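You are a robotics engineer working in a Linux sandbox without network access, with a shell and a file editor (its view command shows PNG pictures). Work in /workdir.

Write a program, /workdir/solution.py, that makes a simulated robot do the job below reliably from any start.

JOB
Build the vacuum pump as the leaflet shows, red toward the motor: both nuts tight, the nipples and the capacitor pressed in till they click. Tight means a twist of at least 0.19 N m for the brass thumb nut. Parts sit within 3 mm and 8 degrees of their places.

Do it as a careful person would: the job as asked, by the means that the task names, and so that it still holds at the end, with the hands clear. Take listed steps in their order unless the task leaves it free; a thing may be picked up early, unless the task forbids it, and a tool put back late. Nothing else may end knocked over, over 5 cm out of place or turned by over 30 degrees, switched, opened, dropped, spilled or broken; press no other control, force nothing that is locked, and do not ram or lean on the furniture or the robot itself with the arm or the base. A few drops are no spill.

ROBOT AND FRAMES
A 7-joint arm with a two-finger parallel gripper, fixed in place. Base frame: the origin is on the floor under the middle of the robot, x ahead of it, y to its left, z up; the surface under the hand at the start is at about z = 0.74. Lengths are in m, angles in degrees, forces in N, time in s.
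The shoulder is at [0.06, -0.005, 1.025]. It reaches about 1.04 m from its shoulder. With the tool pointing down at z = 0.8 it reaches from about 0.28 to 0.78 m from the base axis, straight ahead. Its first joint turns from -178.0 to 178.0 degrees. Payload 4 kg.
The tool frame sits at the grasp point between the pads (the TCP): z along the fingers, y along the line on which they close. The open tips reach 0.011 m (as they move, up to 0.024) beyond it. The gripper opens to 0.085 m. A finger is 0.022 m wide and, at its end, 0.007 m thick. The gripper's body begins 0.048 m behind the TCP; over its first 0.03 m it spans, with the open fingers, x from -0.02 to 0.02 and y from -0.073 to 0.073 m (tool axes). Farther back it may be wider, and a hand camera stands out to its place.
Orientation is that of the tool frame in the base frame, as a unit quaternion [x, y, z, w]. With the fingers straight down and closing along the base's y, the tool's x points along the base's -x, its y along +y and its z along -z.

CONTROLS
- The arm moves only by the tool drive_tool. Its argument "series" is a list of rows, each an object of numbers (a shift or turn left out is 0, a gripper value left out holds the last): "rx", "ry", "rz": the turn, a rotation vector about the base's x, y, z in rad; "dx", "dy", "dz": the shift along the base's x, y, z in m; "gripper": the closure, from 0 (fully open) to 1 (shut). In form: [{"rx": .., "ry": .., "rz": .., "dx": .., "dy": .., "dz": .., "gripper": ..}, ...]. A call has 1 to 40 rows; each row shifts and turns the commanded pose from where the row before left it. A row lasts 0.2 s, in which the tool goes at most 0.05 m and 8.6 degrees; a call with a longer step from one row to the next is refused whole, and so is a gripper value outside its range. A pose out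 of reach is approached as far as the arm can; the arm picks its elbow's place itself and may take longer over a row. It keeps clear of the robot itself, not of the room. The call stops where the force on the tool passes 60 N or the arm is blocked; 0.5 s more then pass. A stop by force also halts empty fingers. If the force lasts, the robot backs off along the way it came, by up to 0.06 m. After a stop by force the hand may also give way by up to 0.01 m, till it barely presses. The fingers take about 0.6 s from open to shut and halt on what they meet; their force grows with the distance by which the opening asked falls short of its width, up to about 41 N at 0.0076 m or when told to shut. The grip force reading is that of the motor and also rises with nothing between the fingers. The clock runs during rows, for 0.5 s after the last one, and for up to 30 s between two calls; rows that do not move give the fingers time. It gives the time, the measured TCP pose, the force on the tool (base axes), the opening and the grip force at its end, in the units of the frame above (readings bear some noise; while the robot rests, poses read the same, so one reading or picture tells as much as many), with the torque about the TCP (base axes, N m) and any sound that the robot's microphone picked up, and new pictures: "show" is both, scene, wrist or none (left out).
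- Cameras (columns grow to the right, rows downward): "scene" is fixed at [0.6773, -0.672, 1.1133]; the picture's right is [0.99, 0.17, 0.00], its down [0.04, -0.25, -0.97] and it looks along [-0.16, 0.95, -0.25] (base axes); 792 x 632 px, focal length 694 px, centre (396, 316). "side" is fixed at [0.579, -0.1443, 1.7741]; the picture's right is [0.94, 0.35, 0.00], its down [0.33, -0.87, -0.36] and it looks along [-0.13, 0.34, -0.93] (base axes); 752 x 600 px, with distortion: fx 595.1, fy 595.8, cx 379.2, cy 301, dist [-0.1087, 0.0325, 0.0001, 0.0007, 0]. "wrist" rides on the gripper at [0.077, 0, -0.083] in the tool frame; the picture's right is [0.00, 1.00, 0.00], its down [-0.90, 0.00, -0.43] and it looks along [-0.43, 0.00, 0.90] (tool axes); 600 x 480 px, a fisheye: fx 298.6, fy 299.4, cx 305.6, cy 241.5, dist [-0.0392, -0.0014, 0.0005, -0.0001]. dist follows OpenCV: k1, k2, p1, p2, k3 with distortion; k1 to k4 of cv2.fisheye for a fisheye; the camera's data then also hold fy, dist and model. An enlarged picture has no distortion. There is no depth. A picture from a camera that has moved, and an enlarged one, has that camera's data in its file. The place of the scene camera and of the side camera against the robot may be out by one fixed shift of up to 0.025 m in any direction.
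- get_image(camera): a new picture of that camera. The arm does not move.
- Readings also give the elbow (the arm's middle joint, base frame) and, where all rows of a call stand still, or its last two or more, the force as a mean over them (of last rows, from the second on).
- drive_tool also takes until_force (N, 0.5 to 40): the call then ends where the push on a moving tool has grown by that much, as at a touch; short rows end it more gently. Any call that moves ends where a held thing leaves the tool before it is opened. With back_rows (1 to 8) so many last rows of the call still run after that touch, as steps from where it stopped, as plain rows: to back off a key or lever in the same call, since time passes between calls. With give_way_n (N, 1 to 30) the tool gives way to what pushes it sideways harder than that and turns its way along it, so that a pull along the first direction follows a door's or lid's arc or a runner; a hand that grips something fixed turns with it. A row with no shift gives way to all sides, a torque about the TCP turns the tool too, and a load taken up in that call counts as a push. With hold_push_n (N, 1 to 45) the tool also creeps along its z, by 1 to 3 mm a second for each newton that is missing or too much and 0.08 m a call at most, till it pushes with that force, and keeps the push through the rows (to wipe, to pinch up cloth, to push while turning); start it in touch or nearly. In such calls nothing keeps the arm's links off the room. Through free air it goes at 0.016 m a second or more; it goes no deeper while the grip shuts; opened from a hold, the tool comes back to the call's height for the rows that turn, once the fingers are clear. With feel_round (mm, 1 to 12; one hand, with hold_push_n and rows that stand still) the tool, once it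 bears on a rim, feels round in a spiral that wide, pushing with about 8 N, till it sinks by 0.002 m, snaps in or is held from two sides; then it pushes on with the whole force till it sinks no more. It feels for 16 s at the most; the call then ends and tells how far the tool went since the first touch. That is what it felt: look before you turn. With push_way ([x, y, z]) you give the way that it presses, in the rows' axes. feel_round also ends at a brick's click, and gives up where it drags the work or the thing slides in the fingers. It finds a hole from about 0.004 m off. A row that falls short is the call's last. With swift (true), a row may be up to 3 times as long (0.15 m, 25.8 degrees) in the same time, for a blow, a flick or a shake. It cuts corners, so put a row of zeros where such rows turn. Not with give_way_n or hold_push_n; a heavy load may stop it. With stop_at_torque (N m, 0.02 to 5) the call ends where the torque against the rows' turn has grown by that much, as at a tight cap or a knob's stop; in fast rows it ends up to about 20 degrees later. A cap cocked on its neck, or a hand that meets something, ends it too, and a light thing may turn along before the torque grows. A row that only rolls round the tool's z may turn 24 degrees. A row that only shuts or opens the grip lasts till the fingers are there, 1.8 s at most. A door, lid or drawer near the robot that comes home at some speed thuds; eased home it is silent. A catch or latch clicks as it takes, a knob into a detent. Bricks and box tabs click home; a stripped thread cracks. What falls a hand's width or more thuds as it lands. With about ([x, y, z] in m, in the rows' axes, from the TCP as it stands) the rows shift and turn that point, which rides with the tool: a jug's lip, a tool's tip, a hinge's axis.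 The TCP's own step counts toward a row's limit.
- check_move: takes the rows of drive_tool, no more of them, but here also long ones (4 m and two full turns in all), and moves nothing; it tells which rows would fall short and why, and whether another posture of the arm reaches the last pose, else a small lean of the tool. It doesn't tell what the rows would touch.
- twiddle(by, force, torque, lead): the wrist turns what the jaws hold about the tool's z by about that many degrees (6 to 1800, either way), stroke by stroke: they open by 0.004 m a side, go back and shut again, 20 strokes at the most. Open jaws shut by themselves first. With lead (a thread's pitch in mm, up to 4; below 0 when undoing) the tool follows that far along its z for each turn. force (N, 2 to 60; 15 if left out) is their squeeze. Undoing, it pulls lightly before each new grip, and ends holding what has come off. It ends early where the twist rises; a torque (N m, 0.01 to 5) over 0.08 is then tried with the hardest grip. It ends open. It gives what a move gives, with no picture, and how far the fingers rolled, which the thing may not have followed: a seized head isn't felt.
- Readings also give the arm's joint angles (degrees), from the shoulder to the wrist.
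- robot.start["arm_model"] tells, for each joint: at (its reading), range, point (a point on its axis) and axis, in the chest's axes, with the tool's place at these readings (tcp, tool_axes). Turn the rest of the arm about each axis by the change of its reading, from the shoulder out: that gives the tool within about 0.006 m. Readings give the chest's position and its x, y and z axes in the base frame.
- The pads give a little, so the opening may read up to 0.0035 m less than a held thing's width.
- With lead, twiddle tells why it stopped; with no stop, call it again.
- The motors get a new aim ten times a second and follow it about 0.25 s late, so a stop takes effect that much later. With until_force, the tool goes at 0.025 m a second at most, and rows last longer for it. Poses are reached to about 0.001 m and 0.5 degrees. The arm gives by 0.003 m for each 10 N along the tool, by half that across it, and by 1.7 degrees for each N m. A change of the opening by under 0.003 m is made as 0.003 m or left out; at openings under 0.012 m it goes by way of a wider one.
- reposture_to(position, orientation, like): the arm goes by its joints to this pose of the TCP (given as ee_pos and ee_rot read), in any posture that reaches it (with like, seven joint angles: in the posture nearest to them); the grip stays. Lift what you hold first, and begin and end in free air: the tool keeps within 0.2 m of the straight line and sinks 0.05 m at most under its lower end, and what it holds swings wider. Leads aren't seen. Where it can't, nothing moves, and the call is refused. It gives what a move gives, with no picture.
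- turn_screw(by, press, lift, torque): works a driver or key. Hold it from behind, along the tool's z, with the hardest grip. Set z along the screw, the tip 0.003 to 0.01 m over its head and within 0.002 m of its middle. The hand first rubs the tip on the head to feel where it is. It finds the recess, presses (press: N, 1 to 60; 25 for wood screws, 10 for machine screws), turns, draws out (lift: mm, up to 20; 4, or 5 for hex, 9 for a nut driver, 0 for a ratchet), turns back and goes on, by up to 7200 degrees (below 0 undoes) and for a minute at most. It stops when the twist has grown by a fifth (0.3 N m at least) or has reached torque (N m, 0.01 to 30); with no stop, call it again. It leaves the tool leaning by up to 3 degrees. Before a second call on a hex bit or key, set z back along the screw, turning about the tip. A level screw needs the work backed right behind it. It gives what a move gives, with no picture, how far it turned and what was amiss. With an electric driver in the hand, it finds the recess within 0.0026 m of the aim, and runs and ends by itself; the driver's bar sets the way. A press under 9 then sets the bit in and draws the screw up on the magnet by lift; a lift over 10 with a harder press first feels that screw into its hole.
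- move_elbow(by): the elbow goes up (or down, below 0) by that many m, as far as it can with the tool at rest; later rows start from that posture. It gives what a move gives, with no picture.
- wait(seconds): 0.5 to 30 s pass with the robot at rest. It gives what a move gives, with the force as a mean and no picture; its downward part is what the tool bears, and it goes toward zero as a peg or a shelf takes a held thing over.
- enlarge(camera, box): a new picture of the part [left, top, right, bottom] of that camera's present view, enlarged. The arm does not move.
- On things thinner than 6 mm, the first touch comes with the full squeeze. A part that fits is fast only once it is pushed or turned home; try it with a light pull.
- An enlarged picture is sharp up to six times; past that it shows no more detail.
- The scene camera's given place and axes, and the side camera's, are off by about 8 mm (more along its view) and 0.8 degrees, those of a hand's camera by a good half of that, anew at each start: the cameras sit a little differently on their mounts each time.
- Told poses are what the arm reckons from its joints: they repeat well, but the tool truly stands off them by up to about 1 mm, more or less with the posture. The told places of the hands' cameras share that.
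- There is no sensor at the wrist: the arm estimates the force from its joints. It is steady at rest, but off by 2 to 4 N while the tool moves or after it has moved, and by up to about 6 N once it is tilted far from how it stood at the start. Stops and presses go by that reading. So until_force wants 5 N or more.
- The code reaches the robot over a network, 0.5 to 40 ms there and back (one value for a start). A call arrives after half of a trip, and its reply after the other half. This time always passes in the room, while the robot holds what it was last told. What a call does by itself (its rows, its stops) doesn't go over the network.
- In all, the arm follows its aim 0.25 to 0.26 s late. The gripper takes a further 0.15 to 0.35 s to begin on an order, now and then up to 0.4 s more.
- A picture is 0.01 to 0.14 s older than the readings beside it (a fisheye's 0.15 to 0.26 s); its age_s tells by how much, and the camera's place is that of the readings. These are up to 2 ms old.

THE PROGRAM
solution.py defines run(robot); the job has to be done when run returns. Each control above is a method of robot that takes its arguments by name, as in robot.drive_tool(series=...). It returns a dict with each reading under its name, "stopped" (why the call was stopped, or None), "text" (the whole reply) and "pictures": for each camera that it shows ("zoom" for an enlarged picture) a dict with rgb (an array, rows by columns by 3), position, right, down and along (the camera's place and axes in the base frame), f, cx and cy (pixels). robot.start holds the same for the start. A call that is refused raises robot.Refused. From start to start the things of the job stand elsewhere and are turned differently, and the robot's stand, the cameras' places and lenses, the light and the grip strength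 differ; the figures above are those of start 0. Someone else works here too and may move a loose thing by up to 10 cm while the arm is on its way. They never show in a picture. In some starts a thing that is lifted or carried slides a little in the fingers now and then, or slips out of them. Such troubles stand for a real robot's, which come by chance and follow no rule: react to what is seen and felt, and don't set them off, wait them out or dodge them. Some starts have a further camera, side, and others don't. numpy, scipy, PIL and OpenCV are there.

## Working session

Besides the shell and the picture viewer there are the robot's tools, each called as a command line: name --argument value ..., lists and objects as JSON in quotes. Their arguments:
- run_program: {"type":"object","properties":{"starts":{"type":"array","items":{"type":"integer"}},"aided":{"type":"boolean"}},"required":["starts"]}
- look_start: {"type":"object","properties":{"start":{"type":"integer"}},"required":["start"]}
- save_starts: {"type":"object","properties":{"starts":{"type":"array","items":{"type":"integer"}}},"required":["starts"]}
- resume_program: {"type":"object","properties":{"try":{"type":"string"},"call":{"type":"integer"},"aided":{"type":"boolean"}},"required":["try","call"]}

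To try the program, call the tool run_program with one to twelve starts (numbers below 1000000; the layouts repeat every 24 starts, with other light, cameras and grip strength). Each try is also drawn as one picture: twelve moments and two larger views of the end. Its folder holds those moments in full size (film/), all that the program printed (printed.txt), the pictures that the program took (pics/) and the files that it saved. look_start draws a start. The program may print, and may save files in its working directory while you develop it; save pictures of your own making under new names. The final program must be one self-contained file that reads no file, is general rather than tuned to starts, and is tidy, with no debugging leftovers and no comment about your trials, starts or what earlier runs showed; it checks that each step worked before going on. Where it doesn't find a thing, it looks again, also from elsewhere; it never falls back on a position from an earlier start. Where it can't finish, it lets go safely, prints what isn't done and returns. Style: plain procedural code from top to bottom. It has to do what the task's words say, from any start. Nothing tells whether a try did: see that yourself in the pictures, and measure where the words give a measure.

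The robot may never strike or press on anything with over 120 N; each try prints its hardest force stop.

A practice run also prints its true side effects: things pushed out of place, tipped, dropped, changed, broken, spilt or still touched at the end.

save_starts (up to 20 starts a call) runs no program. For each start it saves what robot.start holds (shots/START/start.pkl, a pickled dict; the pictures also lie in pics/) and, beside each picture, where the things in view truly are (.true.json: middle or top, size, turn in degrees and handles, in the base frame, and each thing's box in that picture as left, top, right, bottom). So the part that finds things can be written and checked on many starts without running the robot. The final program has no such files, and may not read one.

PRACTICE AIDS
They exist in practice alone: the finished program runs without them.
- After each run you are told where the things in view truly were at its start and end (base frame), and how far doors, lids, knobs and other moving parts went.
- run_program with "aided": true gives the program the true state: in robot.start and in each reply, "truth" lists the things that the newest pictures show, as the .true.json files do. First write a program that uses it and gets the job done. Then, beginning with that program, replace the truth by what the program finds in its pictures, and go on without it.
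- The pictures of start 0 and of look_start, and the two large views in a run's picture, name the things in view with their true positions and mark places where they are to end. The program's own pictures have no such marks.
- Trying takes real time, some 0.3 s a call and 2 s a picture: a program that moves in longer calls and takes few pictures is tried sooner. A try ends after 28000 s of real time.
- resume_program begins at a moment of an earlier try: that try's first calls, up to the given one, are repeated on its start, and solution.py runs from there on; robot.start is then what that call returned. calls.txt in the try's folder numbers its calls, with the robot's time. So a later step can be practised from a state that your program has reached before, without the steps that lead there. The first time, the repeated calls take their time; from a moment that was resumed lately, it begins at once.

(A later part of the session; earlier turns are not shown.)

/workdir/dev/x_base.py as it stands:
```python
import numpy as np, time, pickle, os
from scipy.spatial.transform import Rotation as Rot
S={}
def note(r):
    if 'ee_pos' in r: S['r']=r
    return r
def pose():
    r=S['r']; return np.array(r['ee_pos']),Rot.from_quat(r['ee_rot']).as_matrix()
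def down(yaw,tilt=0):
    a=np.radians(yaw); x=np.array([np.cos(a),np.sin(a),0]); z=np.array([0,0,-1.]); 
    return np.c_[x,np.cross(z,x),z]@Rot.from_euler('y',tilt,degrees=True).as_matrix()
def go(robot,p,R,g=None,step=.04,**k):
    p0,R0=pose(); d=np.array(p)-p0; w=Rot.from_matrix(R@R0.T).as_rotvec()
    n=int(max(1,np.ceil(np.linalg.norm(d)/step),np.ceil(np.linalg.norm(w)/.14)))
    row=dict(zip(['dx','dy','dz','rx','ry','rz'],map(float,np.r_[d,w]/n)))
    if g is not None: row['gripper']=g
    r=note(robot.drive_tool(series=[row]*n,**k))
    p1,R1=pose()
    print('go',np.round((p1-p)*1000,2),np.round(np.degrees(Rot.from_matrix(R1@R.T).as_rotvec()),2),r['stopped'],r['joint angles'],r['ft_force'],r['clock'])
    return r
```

View /tmp/a.png

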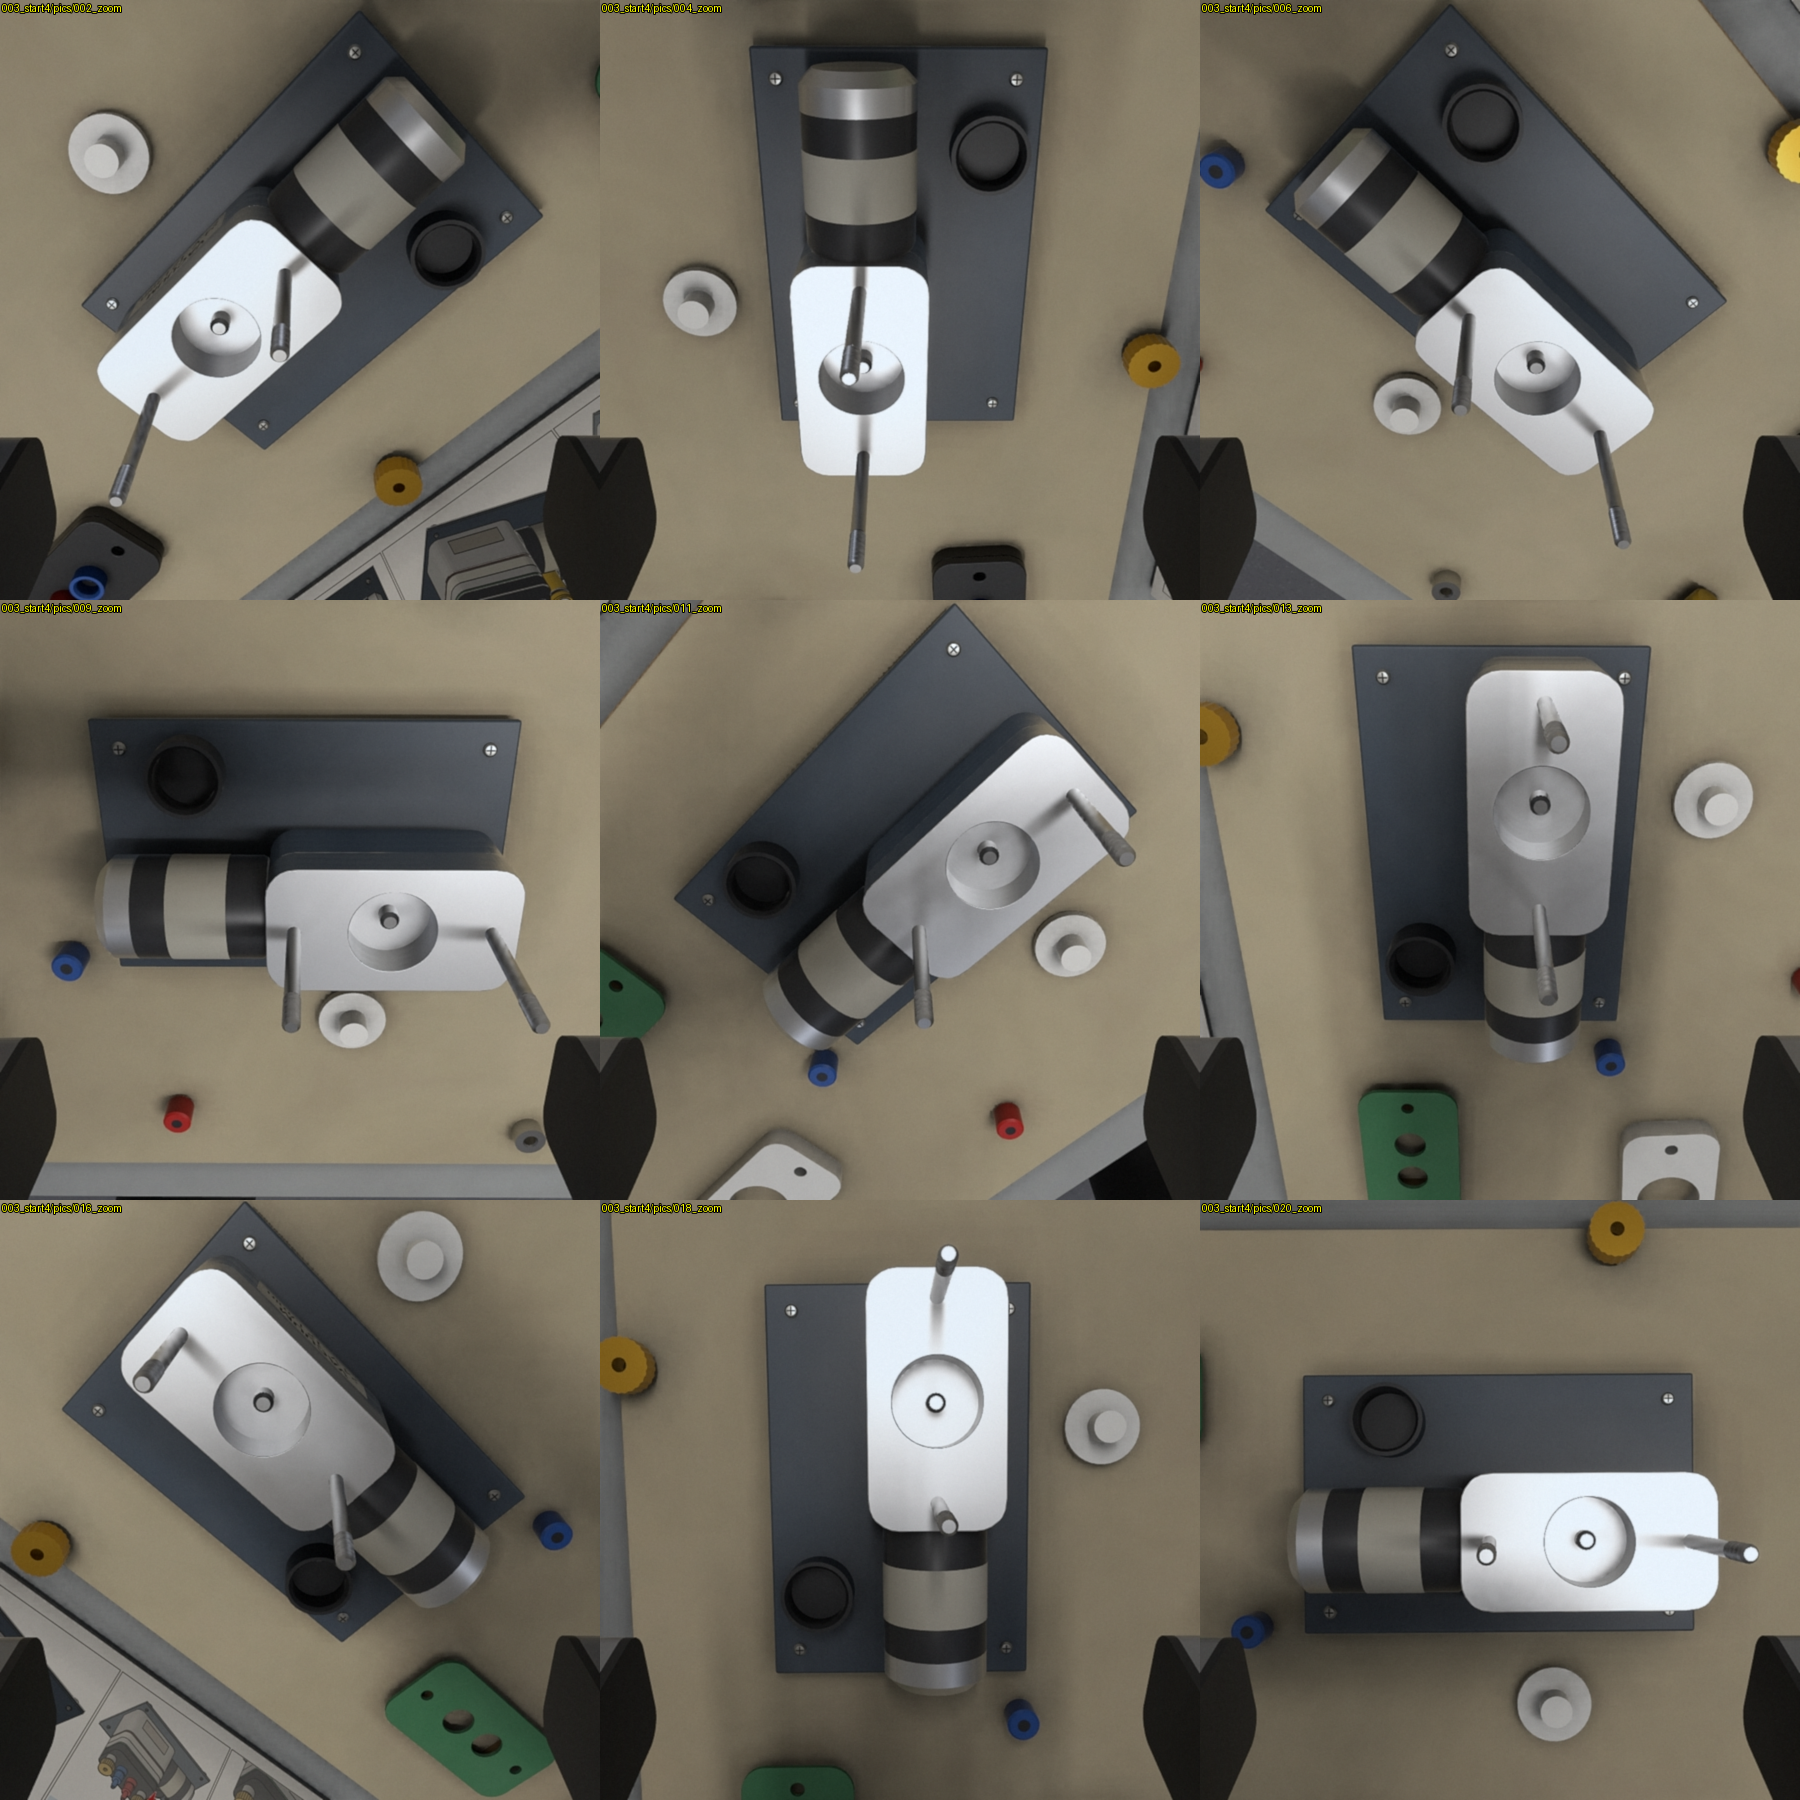

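View /tmp/b.png

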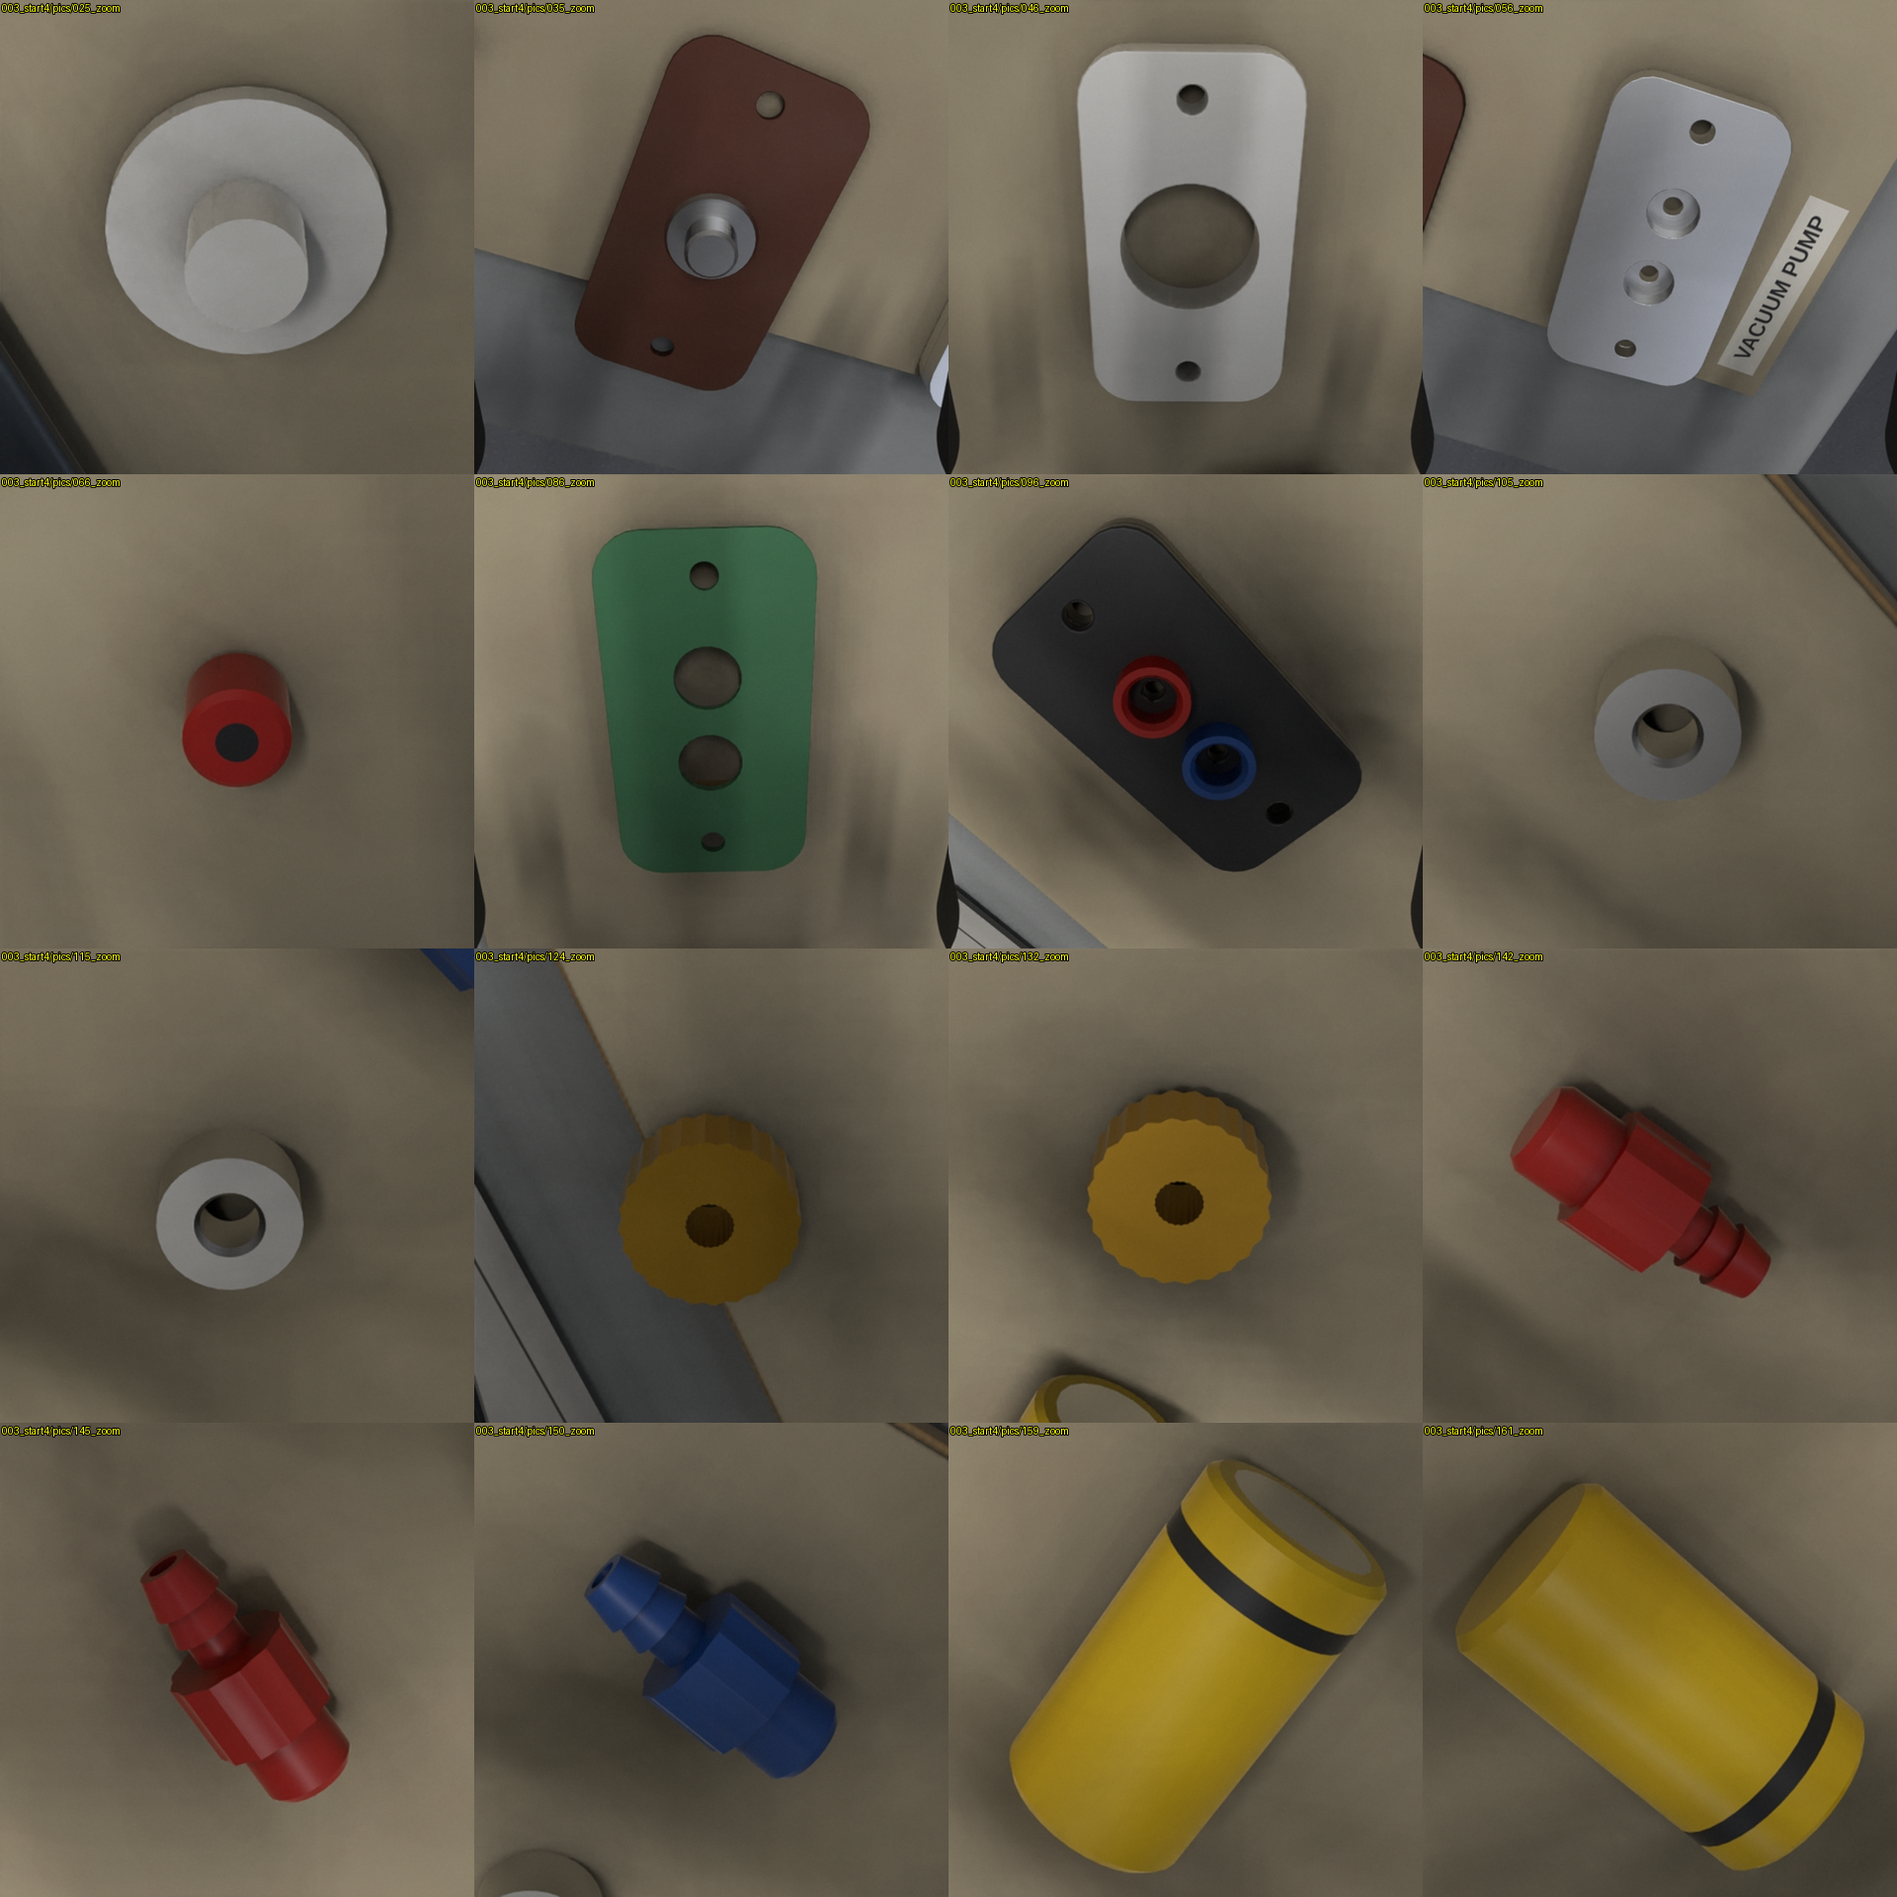

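```bash
cd /workdir && cat dev/x_base.py - > solution.py <<'E'
def run(robot):
    note(robot.start)
    p=np.array([.45,.15,.85]); R=down(20)
    go(robot,p,R)
    def d(tag,rows,**k):
        t=time.time()
        r=note(robot.drive_tool(series=rows,**k)); p1,R1=pose()
        print(tag,np.round((p1-p)*1000,2),np.round(np.degrees(Rot.from_matrix(R1@R.T).as_rotvec()),2),r['ft_force'],r['ft_torque'],r['finger_gap'],r['finger_force'],r['clock'],r['stopped'],round(time.time()-t,2))
        return r
    for i in range(3): d('zero',[{}])
    for i in range(8): d('+.2x',[dict(dx=.0002)])
    for i in range(8): d('-.2x',[dict(dx=-.0002)])
    for i in range(4): d('+.5y',[dict(dy=.0005)])
    for i in range(4): d('-.5y',[dict(dy=-.0005)])
    for i in range(4): d('rx.1',[dict(rx=.00175)])
    for i in range(4): d('rx-.1',[dict(rx=-.00175)])
    for i in range(5): d('-2z',[dict(dz=-.002)])
    for i in range(3): d('-10z',[dict(dz=-.01)])
    d('+40z',[dict(dz=.04)])
    for i in range(3): d('-10z uf',[dict(dz=-.01)],until_force=6)
    for i in range(3): d('+10z slow',[dict(dz=.001)]*10)
    for k in range(3):
        p=p+[.03,-.02,.01]
        for i in range(4): go(robot,p,R)
    sc=robot.start['pictures']['scene']
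    def box(P,h):
        v=P-sc['position']; u=sc['f']*(v@sc['right'])/(v@sc['along'])+sc['cx']; w=sc['f']*(v@sc['down'])/(v@sc['along'])+sc['cy']
        return [int(u-h),int(w-h),int(u+h),int(w+h)]
    p=np.array([.55,.0,1.0]); v=p-sc['position']; a=np.degrees(np.arctan2(v[1],v[0]))
    for dy in (-90,-180):
        go(robot,p,down(a+dy))
        robot.enlarge(camera='scene',box=box(p+[0,0,.11],170))
    for g in (0,.2,.35,.5,.7,.8,.9,1):
        d(f'g{g}',[dict(gripper=g)])
        if g in(0,.35,.7,1):
            robot.enlarge(camera='scene',box=box(p+[0,0,.02],100))
            robot.enlarge(camera='wrist',box=[125,120,485,480])
    p=np.array([.45,.15,.80]); go(robot,p,R)
    for g in (1,.8,.7,.5,.35,.2,0):
        d(f'g{g}',[dict(gripper=g)])
        r=d('touch',[dict(dz=-.002)]*25,until_force=6)
        if g==1: print(r['text'])
        d('zero',[{}])
        d('up',[dict(dz=.015)])
E
```

```text
(no output)
```

run_program --starts '[4]'

```text
start 4: the program crashed; ended at 57 s after 65 calls; force stops 0; side effects: none; picture: runs/004_start4/film.png
truly, at the start (base frame, m): piston middle [0.467, 0.23, 0.759], turned 139.0 degrees; diaphragm middle [0.221, 0.546, 0.757], turned 132.0 degrees; chamber plate middle [0.296, 0.395, 0.756], turned -41.0 degrees; valve plate middle [0.167, 0.461, 0.755], turned 140.0 degrees; red valve middle [0.359, 0.252, 0.757], turned 123.0 degrees; blue valve middle [0.395, 0.353, 0.757], turned 20.0 degrees; pump gasket middle [0.42, 0.479, 0.759], turned -45.0 degrees; pump head middle [0.715, 0.183, 0.76], turned 138.0 degrees; steel collar middle [0.484, 0.102, 0.754], turned -3.0 degrees; steel collar middle [0.668, -0.008, 0.754], turned 140.0 degrees; brass thumb nut middle [0.641, 0.362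, 0.757], turned -178.0 degrees; brass thumb nut middle [0.6, 0.023, 0.757], turned -175.0 degrees; red hose nipple middle [0.752, 0.081, 0.758], turned -40.0 degrees; blue hose nipple middle [0.636, -0.041, 0.758], turned 121.0 degrees; motor capacitor middle [0.627, 0.077, 0.762], turned 62.0 degrees; pump body middle [0.515, 0.313, 0.809], turned -45.0 degrees
truly, at the end (base frame, m): piston middle [0.467, 0.23, 0.759], turned 139.0 degrees; diaphragm middle [0.221, 0.546, 0.757], turned 132.0 degrees; chamber plate middle [0.296, 0.395, 0.756], turned -41.0 degrees; valve plate middle [0.167, 0.461, 0.755], turned 140.0 degrees; red valve middle [0.359, 0.252, 0.757], turned 123.0 degrees; blue valve middle [0.395, 0.353, 0.757], turned 20.0 degrees; pump gasket middle [0.42, 0.479, 0.759], turned -45.0 degrees; pump head middle [0.715, 0.183, 0.76], turned 138.0 degrees; steel collar middle [0.484, 0.102, 0.754], turned -3.0 degrees; steel collar middle [0.668, -0.008, 0.754], turned 140.0 degrees; brass thumb nut middle [0.641, 0.362, 0.757], turned -178.0 degrees; brass thumb nut middle [0.6, 0.023, 0.757], turned -175.0 degrees; red hose nipple middle [0.752, 0.081, 0.758], turned -40.0 degrees; blue hose nipple middle [0.636, -0.041, 0.758], turned 121.0 degrees; motor capacitor middle [0.627, 0.077, 0.762], turned 62.0 degrees; pump body middle [0.515, 0.313, 0.809], turned -45.0 degrees
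 0.1 -30.6] [0.21 0.15 0.15] [0.3, 4.0, 0.8] [-0.53, 0.09, 0.02] 0.0851 0.1 39.4 None 0.52
+10z slow [  1.    0.6 -19.6] [0.23 0.04 0.15] [-0.1, 3.1, 0.1] [-0.5, 0.02, -0.05] 0.0851 0.1 41.9 None 1.31
+10z slow [  0.2   0.3 -10.3] [0.23 0.04 0.15] [0.4, 2.2, 0.3] [-0.33, 0.11, -0.15] 0.0851 0.1 44.4 None 1.48
+10z slow [0.4 0.5 0.4] [0.23 0.04 0.15] [0.6, 1.7, 0.2] [-0.38, 0.12, -0.14] 0.0851 0.1 47.0 None 1.28
go [-0.1  0.4 -0.2] [-0.25  0.07  0.15] None [38.5, 32.7, 31.2, 104.3, -21.5, 49.0, 23.2] [-1.5, 2.4, -0.6] 47.7
go [ 0.  -0.1 -0.2] [-0.23 -0.04 -0.42] None [38.6, 32.7, 31.4, 104.3, -21.6, 49.0, 22.7] [-1.8, 2.1, 0.1] 48.4
go [-0.1 -0.1 -0.3] [0.21 0.15 0.15] None [37.9, 32.7, 30.9, 104.3, -21.9, 49.1, 23.7] [-1.2, 1.7, 0.0] 49.1
go [0.7 0.5 0. ] [ 0.08 -0.45  0.15] None [38.4, 32.5, 31.1, 104.6, -21.7, 48.5, 23.3] [-1.3, 2.0, -0.9] 49.8
go [-0.6 -0.6  0.1] [-0.04  0.23  0.15] None [33.9, 34.2, 30.9, 98.8, -21.1, 53.1, 25.7] [-0.7, 1.6, -0.2] 50.6
go [ 0.   0.6 -0.2] [-0.15  0.21 -0.42] None [34.2, 34.3, 31.1, 98.7, -21.2, 53.2, 25.1] [-0.9, 0.8, -0.7] 51.3
go [ 0.1 -0.5  0.8] [ 0.15 -0.21  0.15] None [33.9, 33.9, 30.9, 99.2, -21.2, 52.5, 25.8] [-0.2, 0.3, -0.7] 52.0
go [ 0.2  0.1 -0.3] [ 0.04 -0.23  0.04] None [34.0, 34.0, 30.9, 99.2, -21.3, 52.4, 25.7] [0.0, 0.2, -0.8] 52.7
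go [-0.8  0.2 -0.1] [-0.08  0.45  0.15] None [30.6, 36.3, 31.9, 92.8, -21.8, 57.5, 28.4] [-1.4, 1.3, 0.3] 53.5
go [0.1 0.4 0.1] [ 0.04 -0.23 -0.55] None [30.7, 36.1, 32.0, 93.3, -22.0, 56.8, 28.1] [-1.5, 0.4, 0.1] 54.2
go [ 0.6 -0.7  0.1] [ 0.04 -0.23  0.04] None [30.5, 36.1, 31.9, 93.2, -21.9, 56.8, 28.6] [-1.3, 0.9, 1.0] 54.9
go [0.4 0.6 0.4] [-0.06  0.34  0.04] None [30.6, 36.4, 32.0, 92.7, -21.7, 57.5, 28.2] [-1.3, 0.6, 0.3] 55.6
go [-0.8 -0.4 -0.4] [-0.02  0.11 -0.12] None [21.6, 28.8, 35.3, 81.2, -16.7, 75.2, 35.7] [0.2, 0.5, -1.1] 57.1
Traceback (most recent call last):
  File "solution.py", line 52, in run
    robot.enlarge(camera='scene',box=box(p+[0,0,.11],170))
    ~~~~~~~~~~~~~^^^^^^^^^^^^^^^^^^^^^^^^^^^^^^^^^^^^^^^^^
Refused: -108 is not a number from 0 to 632
```

```bash
cd /workdir && head -52 runs/004_start4/printed.txt | cut -c1-110
```

```text
go [ 0.7  0.8 -0.1] [ 0.09  0.13 -0.08] None [42.4, 31.6, 30.9, 108.9, -22.4, 45.6, 20.7] [-0.5, 1.6, 1.0] 4.7
zero [ 0.6  0.9 -0.1] [0.21 0.15 0.15] [-0.3, 1.5, 1.2] [-0.26, -0.02, -0.04] 0.0851 0.0 5.4 None 0.39
zero [0.6 1.  0. ] [0.21 0.15 0.15] [-0.2, 1.4, 1.2] [-0.24, 0.0, -0.05] 0.0851 0.1 6.2 None 0.58
zero [ 0.6  1.  -0.1] [0.21 0.15 0.15] [-0.6, 1.4, 1.2] [-0.25, -0.05, -0.04] 0.0851 0.0 6.9 None 0.38
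+.2x [ 0.6  1.  -0.1] [0.21 0.15 0.15] [-0.3, 1.5, 1.2] [-0.26, -0.01, -0.04] 0.0851 0.0 7.6 None 0.38
+.2x [ 0.6  1.  -0.1] [0.21 0.15 0.15] [-0.4, 1.5, 1.1] [-0.25, -0.04, -0.05] 0.0851 0.0 8.3 None 0.38
+.2x [ 0.6  1.  -0.1] [0.21 0.15 0.15] [-0.5, 1.5, 1.3] [-0.26, -0.04, -0.04] 0.0851 0.0 9.0 None 0.38
+.2x [ 0.6  1.  -0.1] [0.21 0.15 0.15] [-0.3, 1.5, 1.1] [-0.26, -0.01, -0.05] 0.0851 0.1 9.8 None 0.38
+.2x [1.9 0.5 0.1] [0.21 0.15 0.15] [-0.5, 1.6, 1.3] [-0.26, -0.04, -0.11] 0.0851 0.2 10.5 None 0.38
+.2x [1.4 0.8 0.5] [0.21 0.15 0.15] [-0.7, 1.5, 1.3] [-0.24, -0.07, -0.04] 0.0851 0.1 11.2 None 0.52
+.2x [1.4 0.8 0.5] [0.21 0.15 0.15] [-0.5, 1.6, 1.4] [-0.26, -0.05, -0.03] 0.0851 0.0 11.9 None 0.37
+.2x [1.4 0.7 0.4] [0.21 0.15 0.15] [-0.5, 1.5, 1.3] [-0.24, -0.05, -0.04] 0.0851 0.2 12.7 None 0.37
-.2x [1.4 0.7 0.4] [0.21 0.15 0.15] [-0.5, 1.5, 1.2] [-0.24, -0.04, -0.04] 0.0851 0.0 13.4 None 0.37
-.2x [1.4 0.7 0.4] [0.21 0.15 0.15] [-0.7, 1.7, 1.4] [-0.26, -0.07, -0.04] 0.0851 0.1 14.1 None 0.36
-.2x [1.4 0.7 0.4] [0.21 0.15 0.15] [-0.6, 1.6, 1.2] [-0.25, -0.06, -0.03] 0.0851 0.1 14.8 None 0.37
-.2x [1.4 0.8 0.4] [0.21 0.15 0.15] [-0.6, 1.6, 1.3] [-0.25, -0.06, -0.04] 0.0851 0.1 15.5 None 0.39
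-.2x [1.4 0.7 0.4] [0.21 0.15 0.15] [-0.7, 1.4, 1.3] [-0.22, -0.08, -0.04] 0.0851 0.0 16.3 None 0.69
-.2x [1.4 0.7 0.4] [0.21 0.15 0.15] [-0.5, 1.4, 1.2] [-0.22, -0.05, -0.04] 0.0851 0.0 17.0 None 0.37
-.2x [0.9 0.5 0.5] [0.23 0.04 0.15] [0.3, 0.9, 0.5] [-0.11, 0.04, 0.0] 0.0851 0.0 17.7 None 0.36
-.2x [0.7 0.9 0. ] [0.21 0.15 0.15] [0.3, 0.7, 0.5] [-0.07, 0.05, -0.01] 0.0851 0.1 18.4 None 0.37
+.5y [ 0.1  1.6 -0.1] [0.21 0.15 0.15] [0.2, 0.5, 0.6] [-0.05, 0.0, -0.02] 0.0851 0.1 19.1 None 0.37
+.5y [ 0.1  1.6 -0.1] [0.21 0.15 0.15] [0.1, 0.5, 0.7] [-0.04, -0.01, -0.01] 0.0851 0.0 19.9 None 0.4
+.5y [0.  2.6 0. ] [0.21 0.15 0.15] [0.3, 0.4, 0.7] [0.0, -0.01, -0.05] 0.0851 0.2 20.6 None 0.39
+.5y [0.1 2.6 0.1] [0.21 0.15 0.15] [0.2, 0.5, 0.8] [-0.01, -0.03, -0.05] 0.0851 0.1 21.3 None 0.56
-.5y [0.1 2.6 0. ] [0.21 0.15 0.15] [0.4, 0.6, 0.7] [-0.02, 0.0, -0.04] 0.0851 0.2 22.0 None 0.4
-.5y [ 0.3  1.4 -0.1] [0.21 0.15 0.15] [-0.1, 0.6, 0.7] [-0.05, -0.02, -0.11] 0.0851 0.2 22.8 None 0.42
-.5y [0.3 1.6 0. ] [0.21 0.15 0.15] [0.0, 0.7, 0.8] [-0.06, 0.01, -0.11] 0.0851 0.1 23.5 None 0.4
-.5y [0.7 0.5 0.2] [0.21 0.15 0.15] [-0.2, 0.8, 0.3] [-0.1, 0.01, -0.16] 0.0851 0.1 24.2 None 0.4
rx.1 [0.7 0.6 0.2] [0.21 0.15 0.15] [-0.1, 0.7, 0.3] [-0.08, 0.01, -0.15] 0.0851 0.1 24.9 None 0.37
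rx.1 [0.7 0.6 0.2] [0.21 0.15 0.15] [-0.3, 0.7, 0.4] [-0.08, 0.0, -0.16] 0.0851 0.0 25.6 None 0.36
rx.1 [0.7 0.6 0.2] [0.21 0.15 0.15] [-0.2, 1.0, 0.4] [-0.12, 0.02, -0.15] 0.0851 0.0 26.4 None 0.51
rx.1 [0.7 0.6 0.2] [0.21 0.15 0.15] [-0.2, 1.0, 0.3] [-0.11, 0.0, -0.16] 0.0851 0.0 27.1 None 0.36
rx-.1 [0.7 0.6 0.2] [0.21 0.15 0.15] [-0.1, 0.7, 0.5] [-0.08, 0.03, -0.15] 0.0851 0.0 27.8 None 0.37
rx-.1 [0.7 0.6 0.2] [0.21 0.15 0.15] [-0.3, 0.7, 0.3] [-0.08, 0.0, -0.16] 0.0851 0.1 28.5 None 0.37
rx-.1 [0.7 0.6 0.2] [0.21 0.15 0.15] [-0.1, 0.6, 0.3] [-0.07, 0.02, -0.16] 0.0851 0.0 29.2 None 0.37
rx-.1 [0.7 0.6 0.2] [0.21 0.15 0.15] [-0.3, 0.7, 0.3] [-0.08, 0.0, -0.15] 0.0851 0.0 30.0 None 0.37
-2z [ 0.7  0.7 -2.1] [0.21 0.15 0.15] [-0.5, 1.5, 0.6] [-0.17, -0.07, -0.02] 0.0851 0.0 30.7 None 0.4
-2z [ 0.9  0.6 -4.3] [0.21 0.15 0.15] [-0.4, 2.2, 0.2] [-0.23, -0.03, 0.06] 0.0851 0.1 31.4 None 0.53
-2z [ 0.6  0.5 -5.9] [0.23 0.04 0.15] [-0.3, 2.2, 0.7] [-0.26, -0.02, 0.08] 0.0851 0.0 32.1 None 0.38
-2z [ 0.4  0.5 -7.6] [0.21 0.15 0.15] [0.4, 2.4, 1.0] [-0.27, 0.09, 0.09] 0.0851 0.1 32.9 None 0.37
-2z [  0.6   0.7 -10.1] [0.21 0.15 0.15] [0.6, 2.5, 0.9] [-0.32, 0.13, 0.09] 0.0851 0.0 33.6 None 0.38
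-10z [  0.1   0.5 -20. ] [0.21 0.15 0.15] [0.3, 1.2, 1.2] [-0.03, 0.1, 0.05] 0.0851 0.0 34.3 None 0.4
-10z [  0.7   0.8 -29.9] [0.21 0.15 0.04] [-0.4, 2.5, 0.4] [-0.37, 0.1, 0.04] 0.0851 0.0 35.0 None 0.4
-10z [ -0.3   0.7 -40.1] [0.21 0.15 0.15] [-0.1, 1.6, 0.0] [-0.23, 0.13, 0.06] 0.0851 0.2 35.8 None 0.4
+40z [0.5 1.2 0.2] [0.34 0.06 0.15] [-0.3, 3.1, 0.7] [-0.44, 0.03, -0.1] 0.0851 0.0 36.6 None 0.7
-10z uf [  0.4   1.  -10.3] [0.21 0.15 0.15] [0.4, 4.3, 0.2] [-0.58, 0.1, 0.07] 0.0851 0.1 37.5 None 0.54
-10z uf [  0.5   1.1 -19.6] [0.21 0.15 0.15] [0.5, 2.7, 1.3] [-0.36, -0.01, 0.03] 0.0851 0.0 38.5 None 0.51
-10z uf [  0.3   0.1 -30.6] [0.21 0.15 0.15] [0.3, 4.0, 0.8] [-0.53, 0.09, 0.02] 0.0851 0.1 39.4 None 0.52
+10z slow [  1.    0.6 -19.6] [0.23 0.04 0.15] [-0.1, 3.1, 0.1] [-0.5, 0.02, -0.05] 0.0851 0.1 41.9 None 1.31
+10z slow [  0.2   0.3 -10.3] [0.23 0.04 0.15] [0.4, 2.2, 0.3] [-0.33, 0.11, -0.15] 0.0851 0.1 44.4 None 1.48
+10z slow [0.4 0.5 0.4] [0.23 0.04 0.15] [0.6, 1.7, 0.2] [-0.38, 0.12, -0.14] 0.0851 0.1 47.0 None 1.28
go [-0.1  0.4 -0.2] [-0.25  0.07  0.15] None [38.5, 32.7, 31.2, 104.3, -21.5, 49.0, 23.2] [-1.5, 2.4, -0.6] 47
```

```bash
cd /workdir && cat dev/x_base.py - > solution.py <<'E'
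def run(robot):
    note(robot.start)
    p=np.array([.45,.15,.85]); R=down(20)
    go(robot,p,R)
    def d(tag,rows,**k):
        t=time.time()
        r=note(robot.drive_tool(series=rows,**k)); p1,R1=pose()
        if tag: print(tag,np.round((p1-p)*1000,2),np.round(np.degrees(Rot.from_matrix(R1@R.T).as_rotvec()),2),r['ft_force'],r['finger_gap'],r['finger_force'],r['stopped'])
        return r
    for k in range(1,21):
        d('',[dict(dz=.003)])
        d(f'x{k/10}',[dict(dz=-.003,dx=.0001)])
    for k in range(1,15):
        d('',[dict(rz=.03)])
        d(f'rz{k/10}',[dict(rz=-.03+.001745,rx=.001745)])
    for k in range(1,8):
        d(f'zz',[dict(dz=.002),dict(dz=-.002),{},{}])
    sc=robot.start['pictures']['scene']
    def box(P,h):
        v=P-sc['position']; u=sc['f']*(v@sc['right'])/(v@sc['along'])+sc['cx']; w=sc['f']*(v@sc['down'])/(v@sc['along'])+sc['cy']
        w=max(w,h)
        return [int(u-h),int(w-h),int(u+h),int(w+h)]
    p=np.array([.55,.0,.85]); v=p-sc['position']; a=np.degrees(np.arctan2(v[1],v[0]))
    for dy in (-90,-180):
        go(robot,p,down(a+dy))
        robot.enlarge(camera='scene',box=box(p+[0,0,.11],190))
    for g in (0,.2,.35,.5,.7,.8,.9,1):
        d(f'g{g}',[dict(gripper=g)])
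        if g in(0,.35,.7,1):
            robot.enlarge(camera='scene',box=box(p+[0,0,.04],110))
            robot.enlarge(camera='wrist',box=[125,120,485,480])
    p=np.array([.43,.17,.80]); go(robot,p,R)
    for g in (1,.8,.7,.5,.35,.2,0):
        d(f'g{g}',[dict(gripper=g)])
        r=d('touch',[dict(dz=-.002)]*25,until_force=6)
        if g==1: print(r['text'])
        d('zero',[{}])
        d('up',[dict(dz=.015)])
E
```

```text
(no output)
```

run_program --starts '[4]' --aided true

```text
start 4: the program ran to its end; ended at 116 s after 125 calls; force stops 0; side effects: none; picture: runs/005_start4/film.png
truly, at the start (base frame, m): piston middle [0.467, 0.23, 0.759], turned 139.0 degrees; diaphragm middle [0.221, 0.546, 0.757], turned 132.0 degrees; chamber plate middle [0.296, 0.395, 0.756], turned -41.0 degrees; valve plate middle [0.167, 0.461, 0.755], turned 140.0 degrees; red valve middle [0.359, 0.252, 0.757], turned 123.0 degrees; blue valve middle [0.395, 0.353, 0.757], turned 20.0 degrees; pump gasket middle [0.42, 0.479, 0.759], turned -45.0 degrees; pump head middle [0.715, 0.183, 0.76], turned 138.0 degrees; steel collar middle [0.484, 0.102, 0.754], turned -3.0 degrees; steel collar middle [0.668, -0.008, 0.754], turned 140.0 degrees; brass thumb nut middle [0.641, 0.362, 0.757], turned -178.0 degrees; brass thumb nut middle [0.6, 0.023, 0.757], turned -175.0 degrees; red hose nipple middle [0.752, 0.081, 0.758], turned -40.0 degrees; blue hose nipple middle [0.636, -0.041, 0.758], turned 121.0 degrees; motor capacitor middle [0.627, 0.077, 0.762], turned 62.0 degrees; pump body middle [0.515, 0.313, 0.809], turned -45.0 degrees
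truly, at the end (base frame, m): piston middle [0.467, 0.23, 0.759], turned 139.0 degrees; diaphragm middle [0.221, 0.546, 0.757], turned 132.0 degrees; chamber plate middle [0.296, 0.395, 0.756], turned -41.0 degrees; valve plate middle [0.167, 0.461, 0.755], turned 140.0 degrees; red valve middle [0.359, 0.252, 0.757], turned 123.0 degrees; blue valve middle [0.395, 0.353, 0.757], turned 20.0 degrees; pump gasket middle [0.42, 0.479, 0.759], turned -45.0 degrees; pump head middle [0.715, 0.183, 0.76], turned 138.0 degrees; steel collar middle [0.484, 0.102, 0.754], turned -3.0 degrees; steel collar middle [0.668, -0.008, 0.754], turned 140.0 degrees; brass thumb nut middle [0.641, 0.362, 0.757], turned -178.0 degrees; brass thumb nut middle [0.6, 0.023, 0.757], turned -175.0 degrees; red hose nipple middle [0.753, 0.082, 0.758], turned 49.0 degrees; blue hose nipple middle [0.637, -0.041, 0.758], turned 34.0 degrees; motor capacitor middle [0.626, 0.078, 0.763], turned 144.0 degrees; vacuum pump board middle [0.491, 0.289, 0.749], turned -45.0 degrees
ommanded pose now lies on the row's line, as far along as the tool got
zero [ -0.2  -0.2 -25.5] [-0.47  0.03 -0.19] [-0.3, 1.7, 1.9] 0.0168 0.0 None
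up [  0.3   0.1 -10. ] [-0.34 -0.06 -0.19] [-0.3, 2.4, -0.9] 0.0168 0.0 None
g0.7 [  0.1   0.  -11.3] [-0.45 -0.08 -0.19] [0.1, 2.1, -0.8] 0.026 0.1 None
touch [  0.2   0.2 -26. ] [-0.34 -0.06 -0.19] [-0.2, 2.3, 1.4] 0.026 0.0 stopped in row 10: the force on the tool changed by as much as was asked; the commanded pose now lies on the row's line, as far along as the tool got
zero [  0.2   0.3 -26. ] [-0.34 -0.06 -0.19] [-0.1, 2.4, 1.4] 0.026 0.1 None
up [ -0.1   0.  -10.9] [-0.34 -0.06 -0.08] [-1.5, 1.8, -1.6] 0.026 0.0 None
g0.5 [  0.    0.  -10.9] [-0.34 -0.06 -0.08] [-1.5, 1.7, -1.6] 0.0428 0.1 None
touch [  0.    0.3 -27.8] [-0.34 -0.06 -0.08] [-1.1, 1.2, 1.6] 0.0428 0.0 stopped in row 10: the force on the tool changed by as much as was asked; the commanded pose now lies on the row's line, as far along as the tool got
zero [  0.    0.3 -27.7] [-0.34 -0.06 -0.08] [-1.1, 1.5, 1.4] 0.0428 0.1 None
up [ -0.8  -0.2 -12.7] [-0.34 -0.06 -0.19] [0.8, 0.8, -0.5] 0.0428 0.0 None
g0.35 [ -0.8  -0.1 -12.7] [-0.34 -0.06 -0.19] [0.8, 0.7, -0.5] 0.0549 0.2 None
touch [ -0.3   0.4 -29.9] [-0.23 -0.04 -0.19] [-0.6, -0.2, 1.2] 0.0549 0.1 stopped in row 11: the force on the tool changed by as much as was asked; the commanded pose now lies on the row's line, as far along as the tool got
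zero [ -0.3   0.5 -29.8] [-0.34 -0.06 -0.08] [-0.6, -0.4, 1.2] 0.0549 0.0 None
up [ -0.4   0.2 -14.9] [-0.21 -0.15 -0.19] [-0.9, 2.2, -0.6] 0.0549 0.1 None
g0.2 [ -0.2   0.2 -14.8] [-0.21 -0.15 -0.19] [-0.7, 2.0, -0.6] 0.068 0.1 None
touch [  0.   -0.5 -33. ] [-0.23 -0.04 -0.19] [0.4, 0.6, 2.3] 0.068 0.1 stopped in row 11: the force on the tool changed by as much as was asked; the commanded pose now lies on the row's line, as far along as the tool got
zero [  0.   -0.2 -33. ] [-0.21 -0.15 -0.19] [0.1, 0.5, 2.4] 0.068 0.1 None
up [ -0.5  -0.2 -17.9] [-0.21 -0.15 -0.19] [0.3, 2.9, -1.3] 0.068 0.0 None
g0 [ -0.5  -0.2 -17.9] [-0.21 -0.15 -0.19] [0.3, 2.7, -1.5] 0.0848 0.0 None
touch [  0.3   0.6 -38.7] [-0.21 -0.15 -0.19] [0.9, 2.0, 2.5] 0.0848 0.2 stopped in row 12: the force on the tool changed by as much as was asked; the commanded pose now lies on the row's line, as far along as the tool got
zero [  0.3   0.5 -38.7] [-0.21 -0.15 -0.19] [1.0, 2.0, 2.4] 0.0848 0.2 None
up [ -0.5  -0.2 -24.1] [-0.07 -0.25 -0.19] [-1.1, 1.7, -0.8] 0.0848 0.1 None
```

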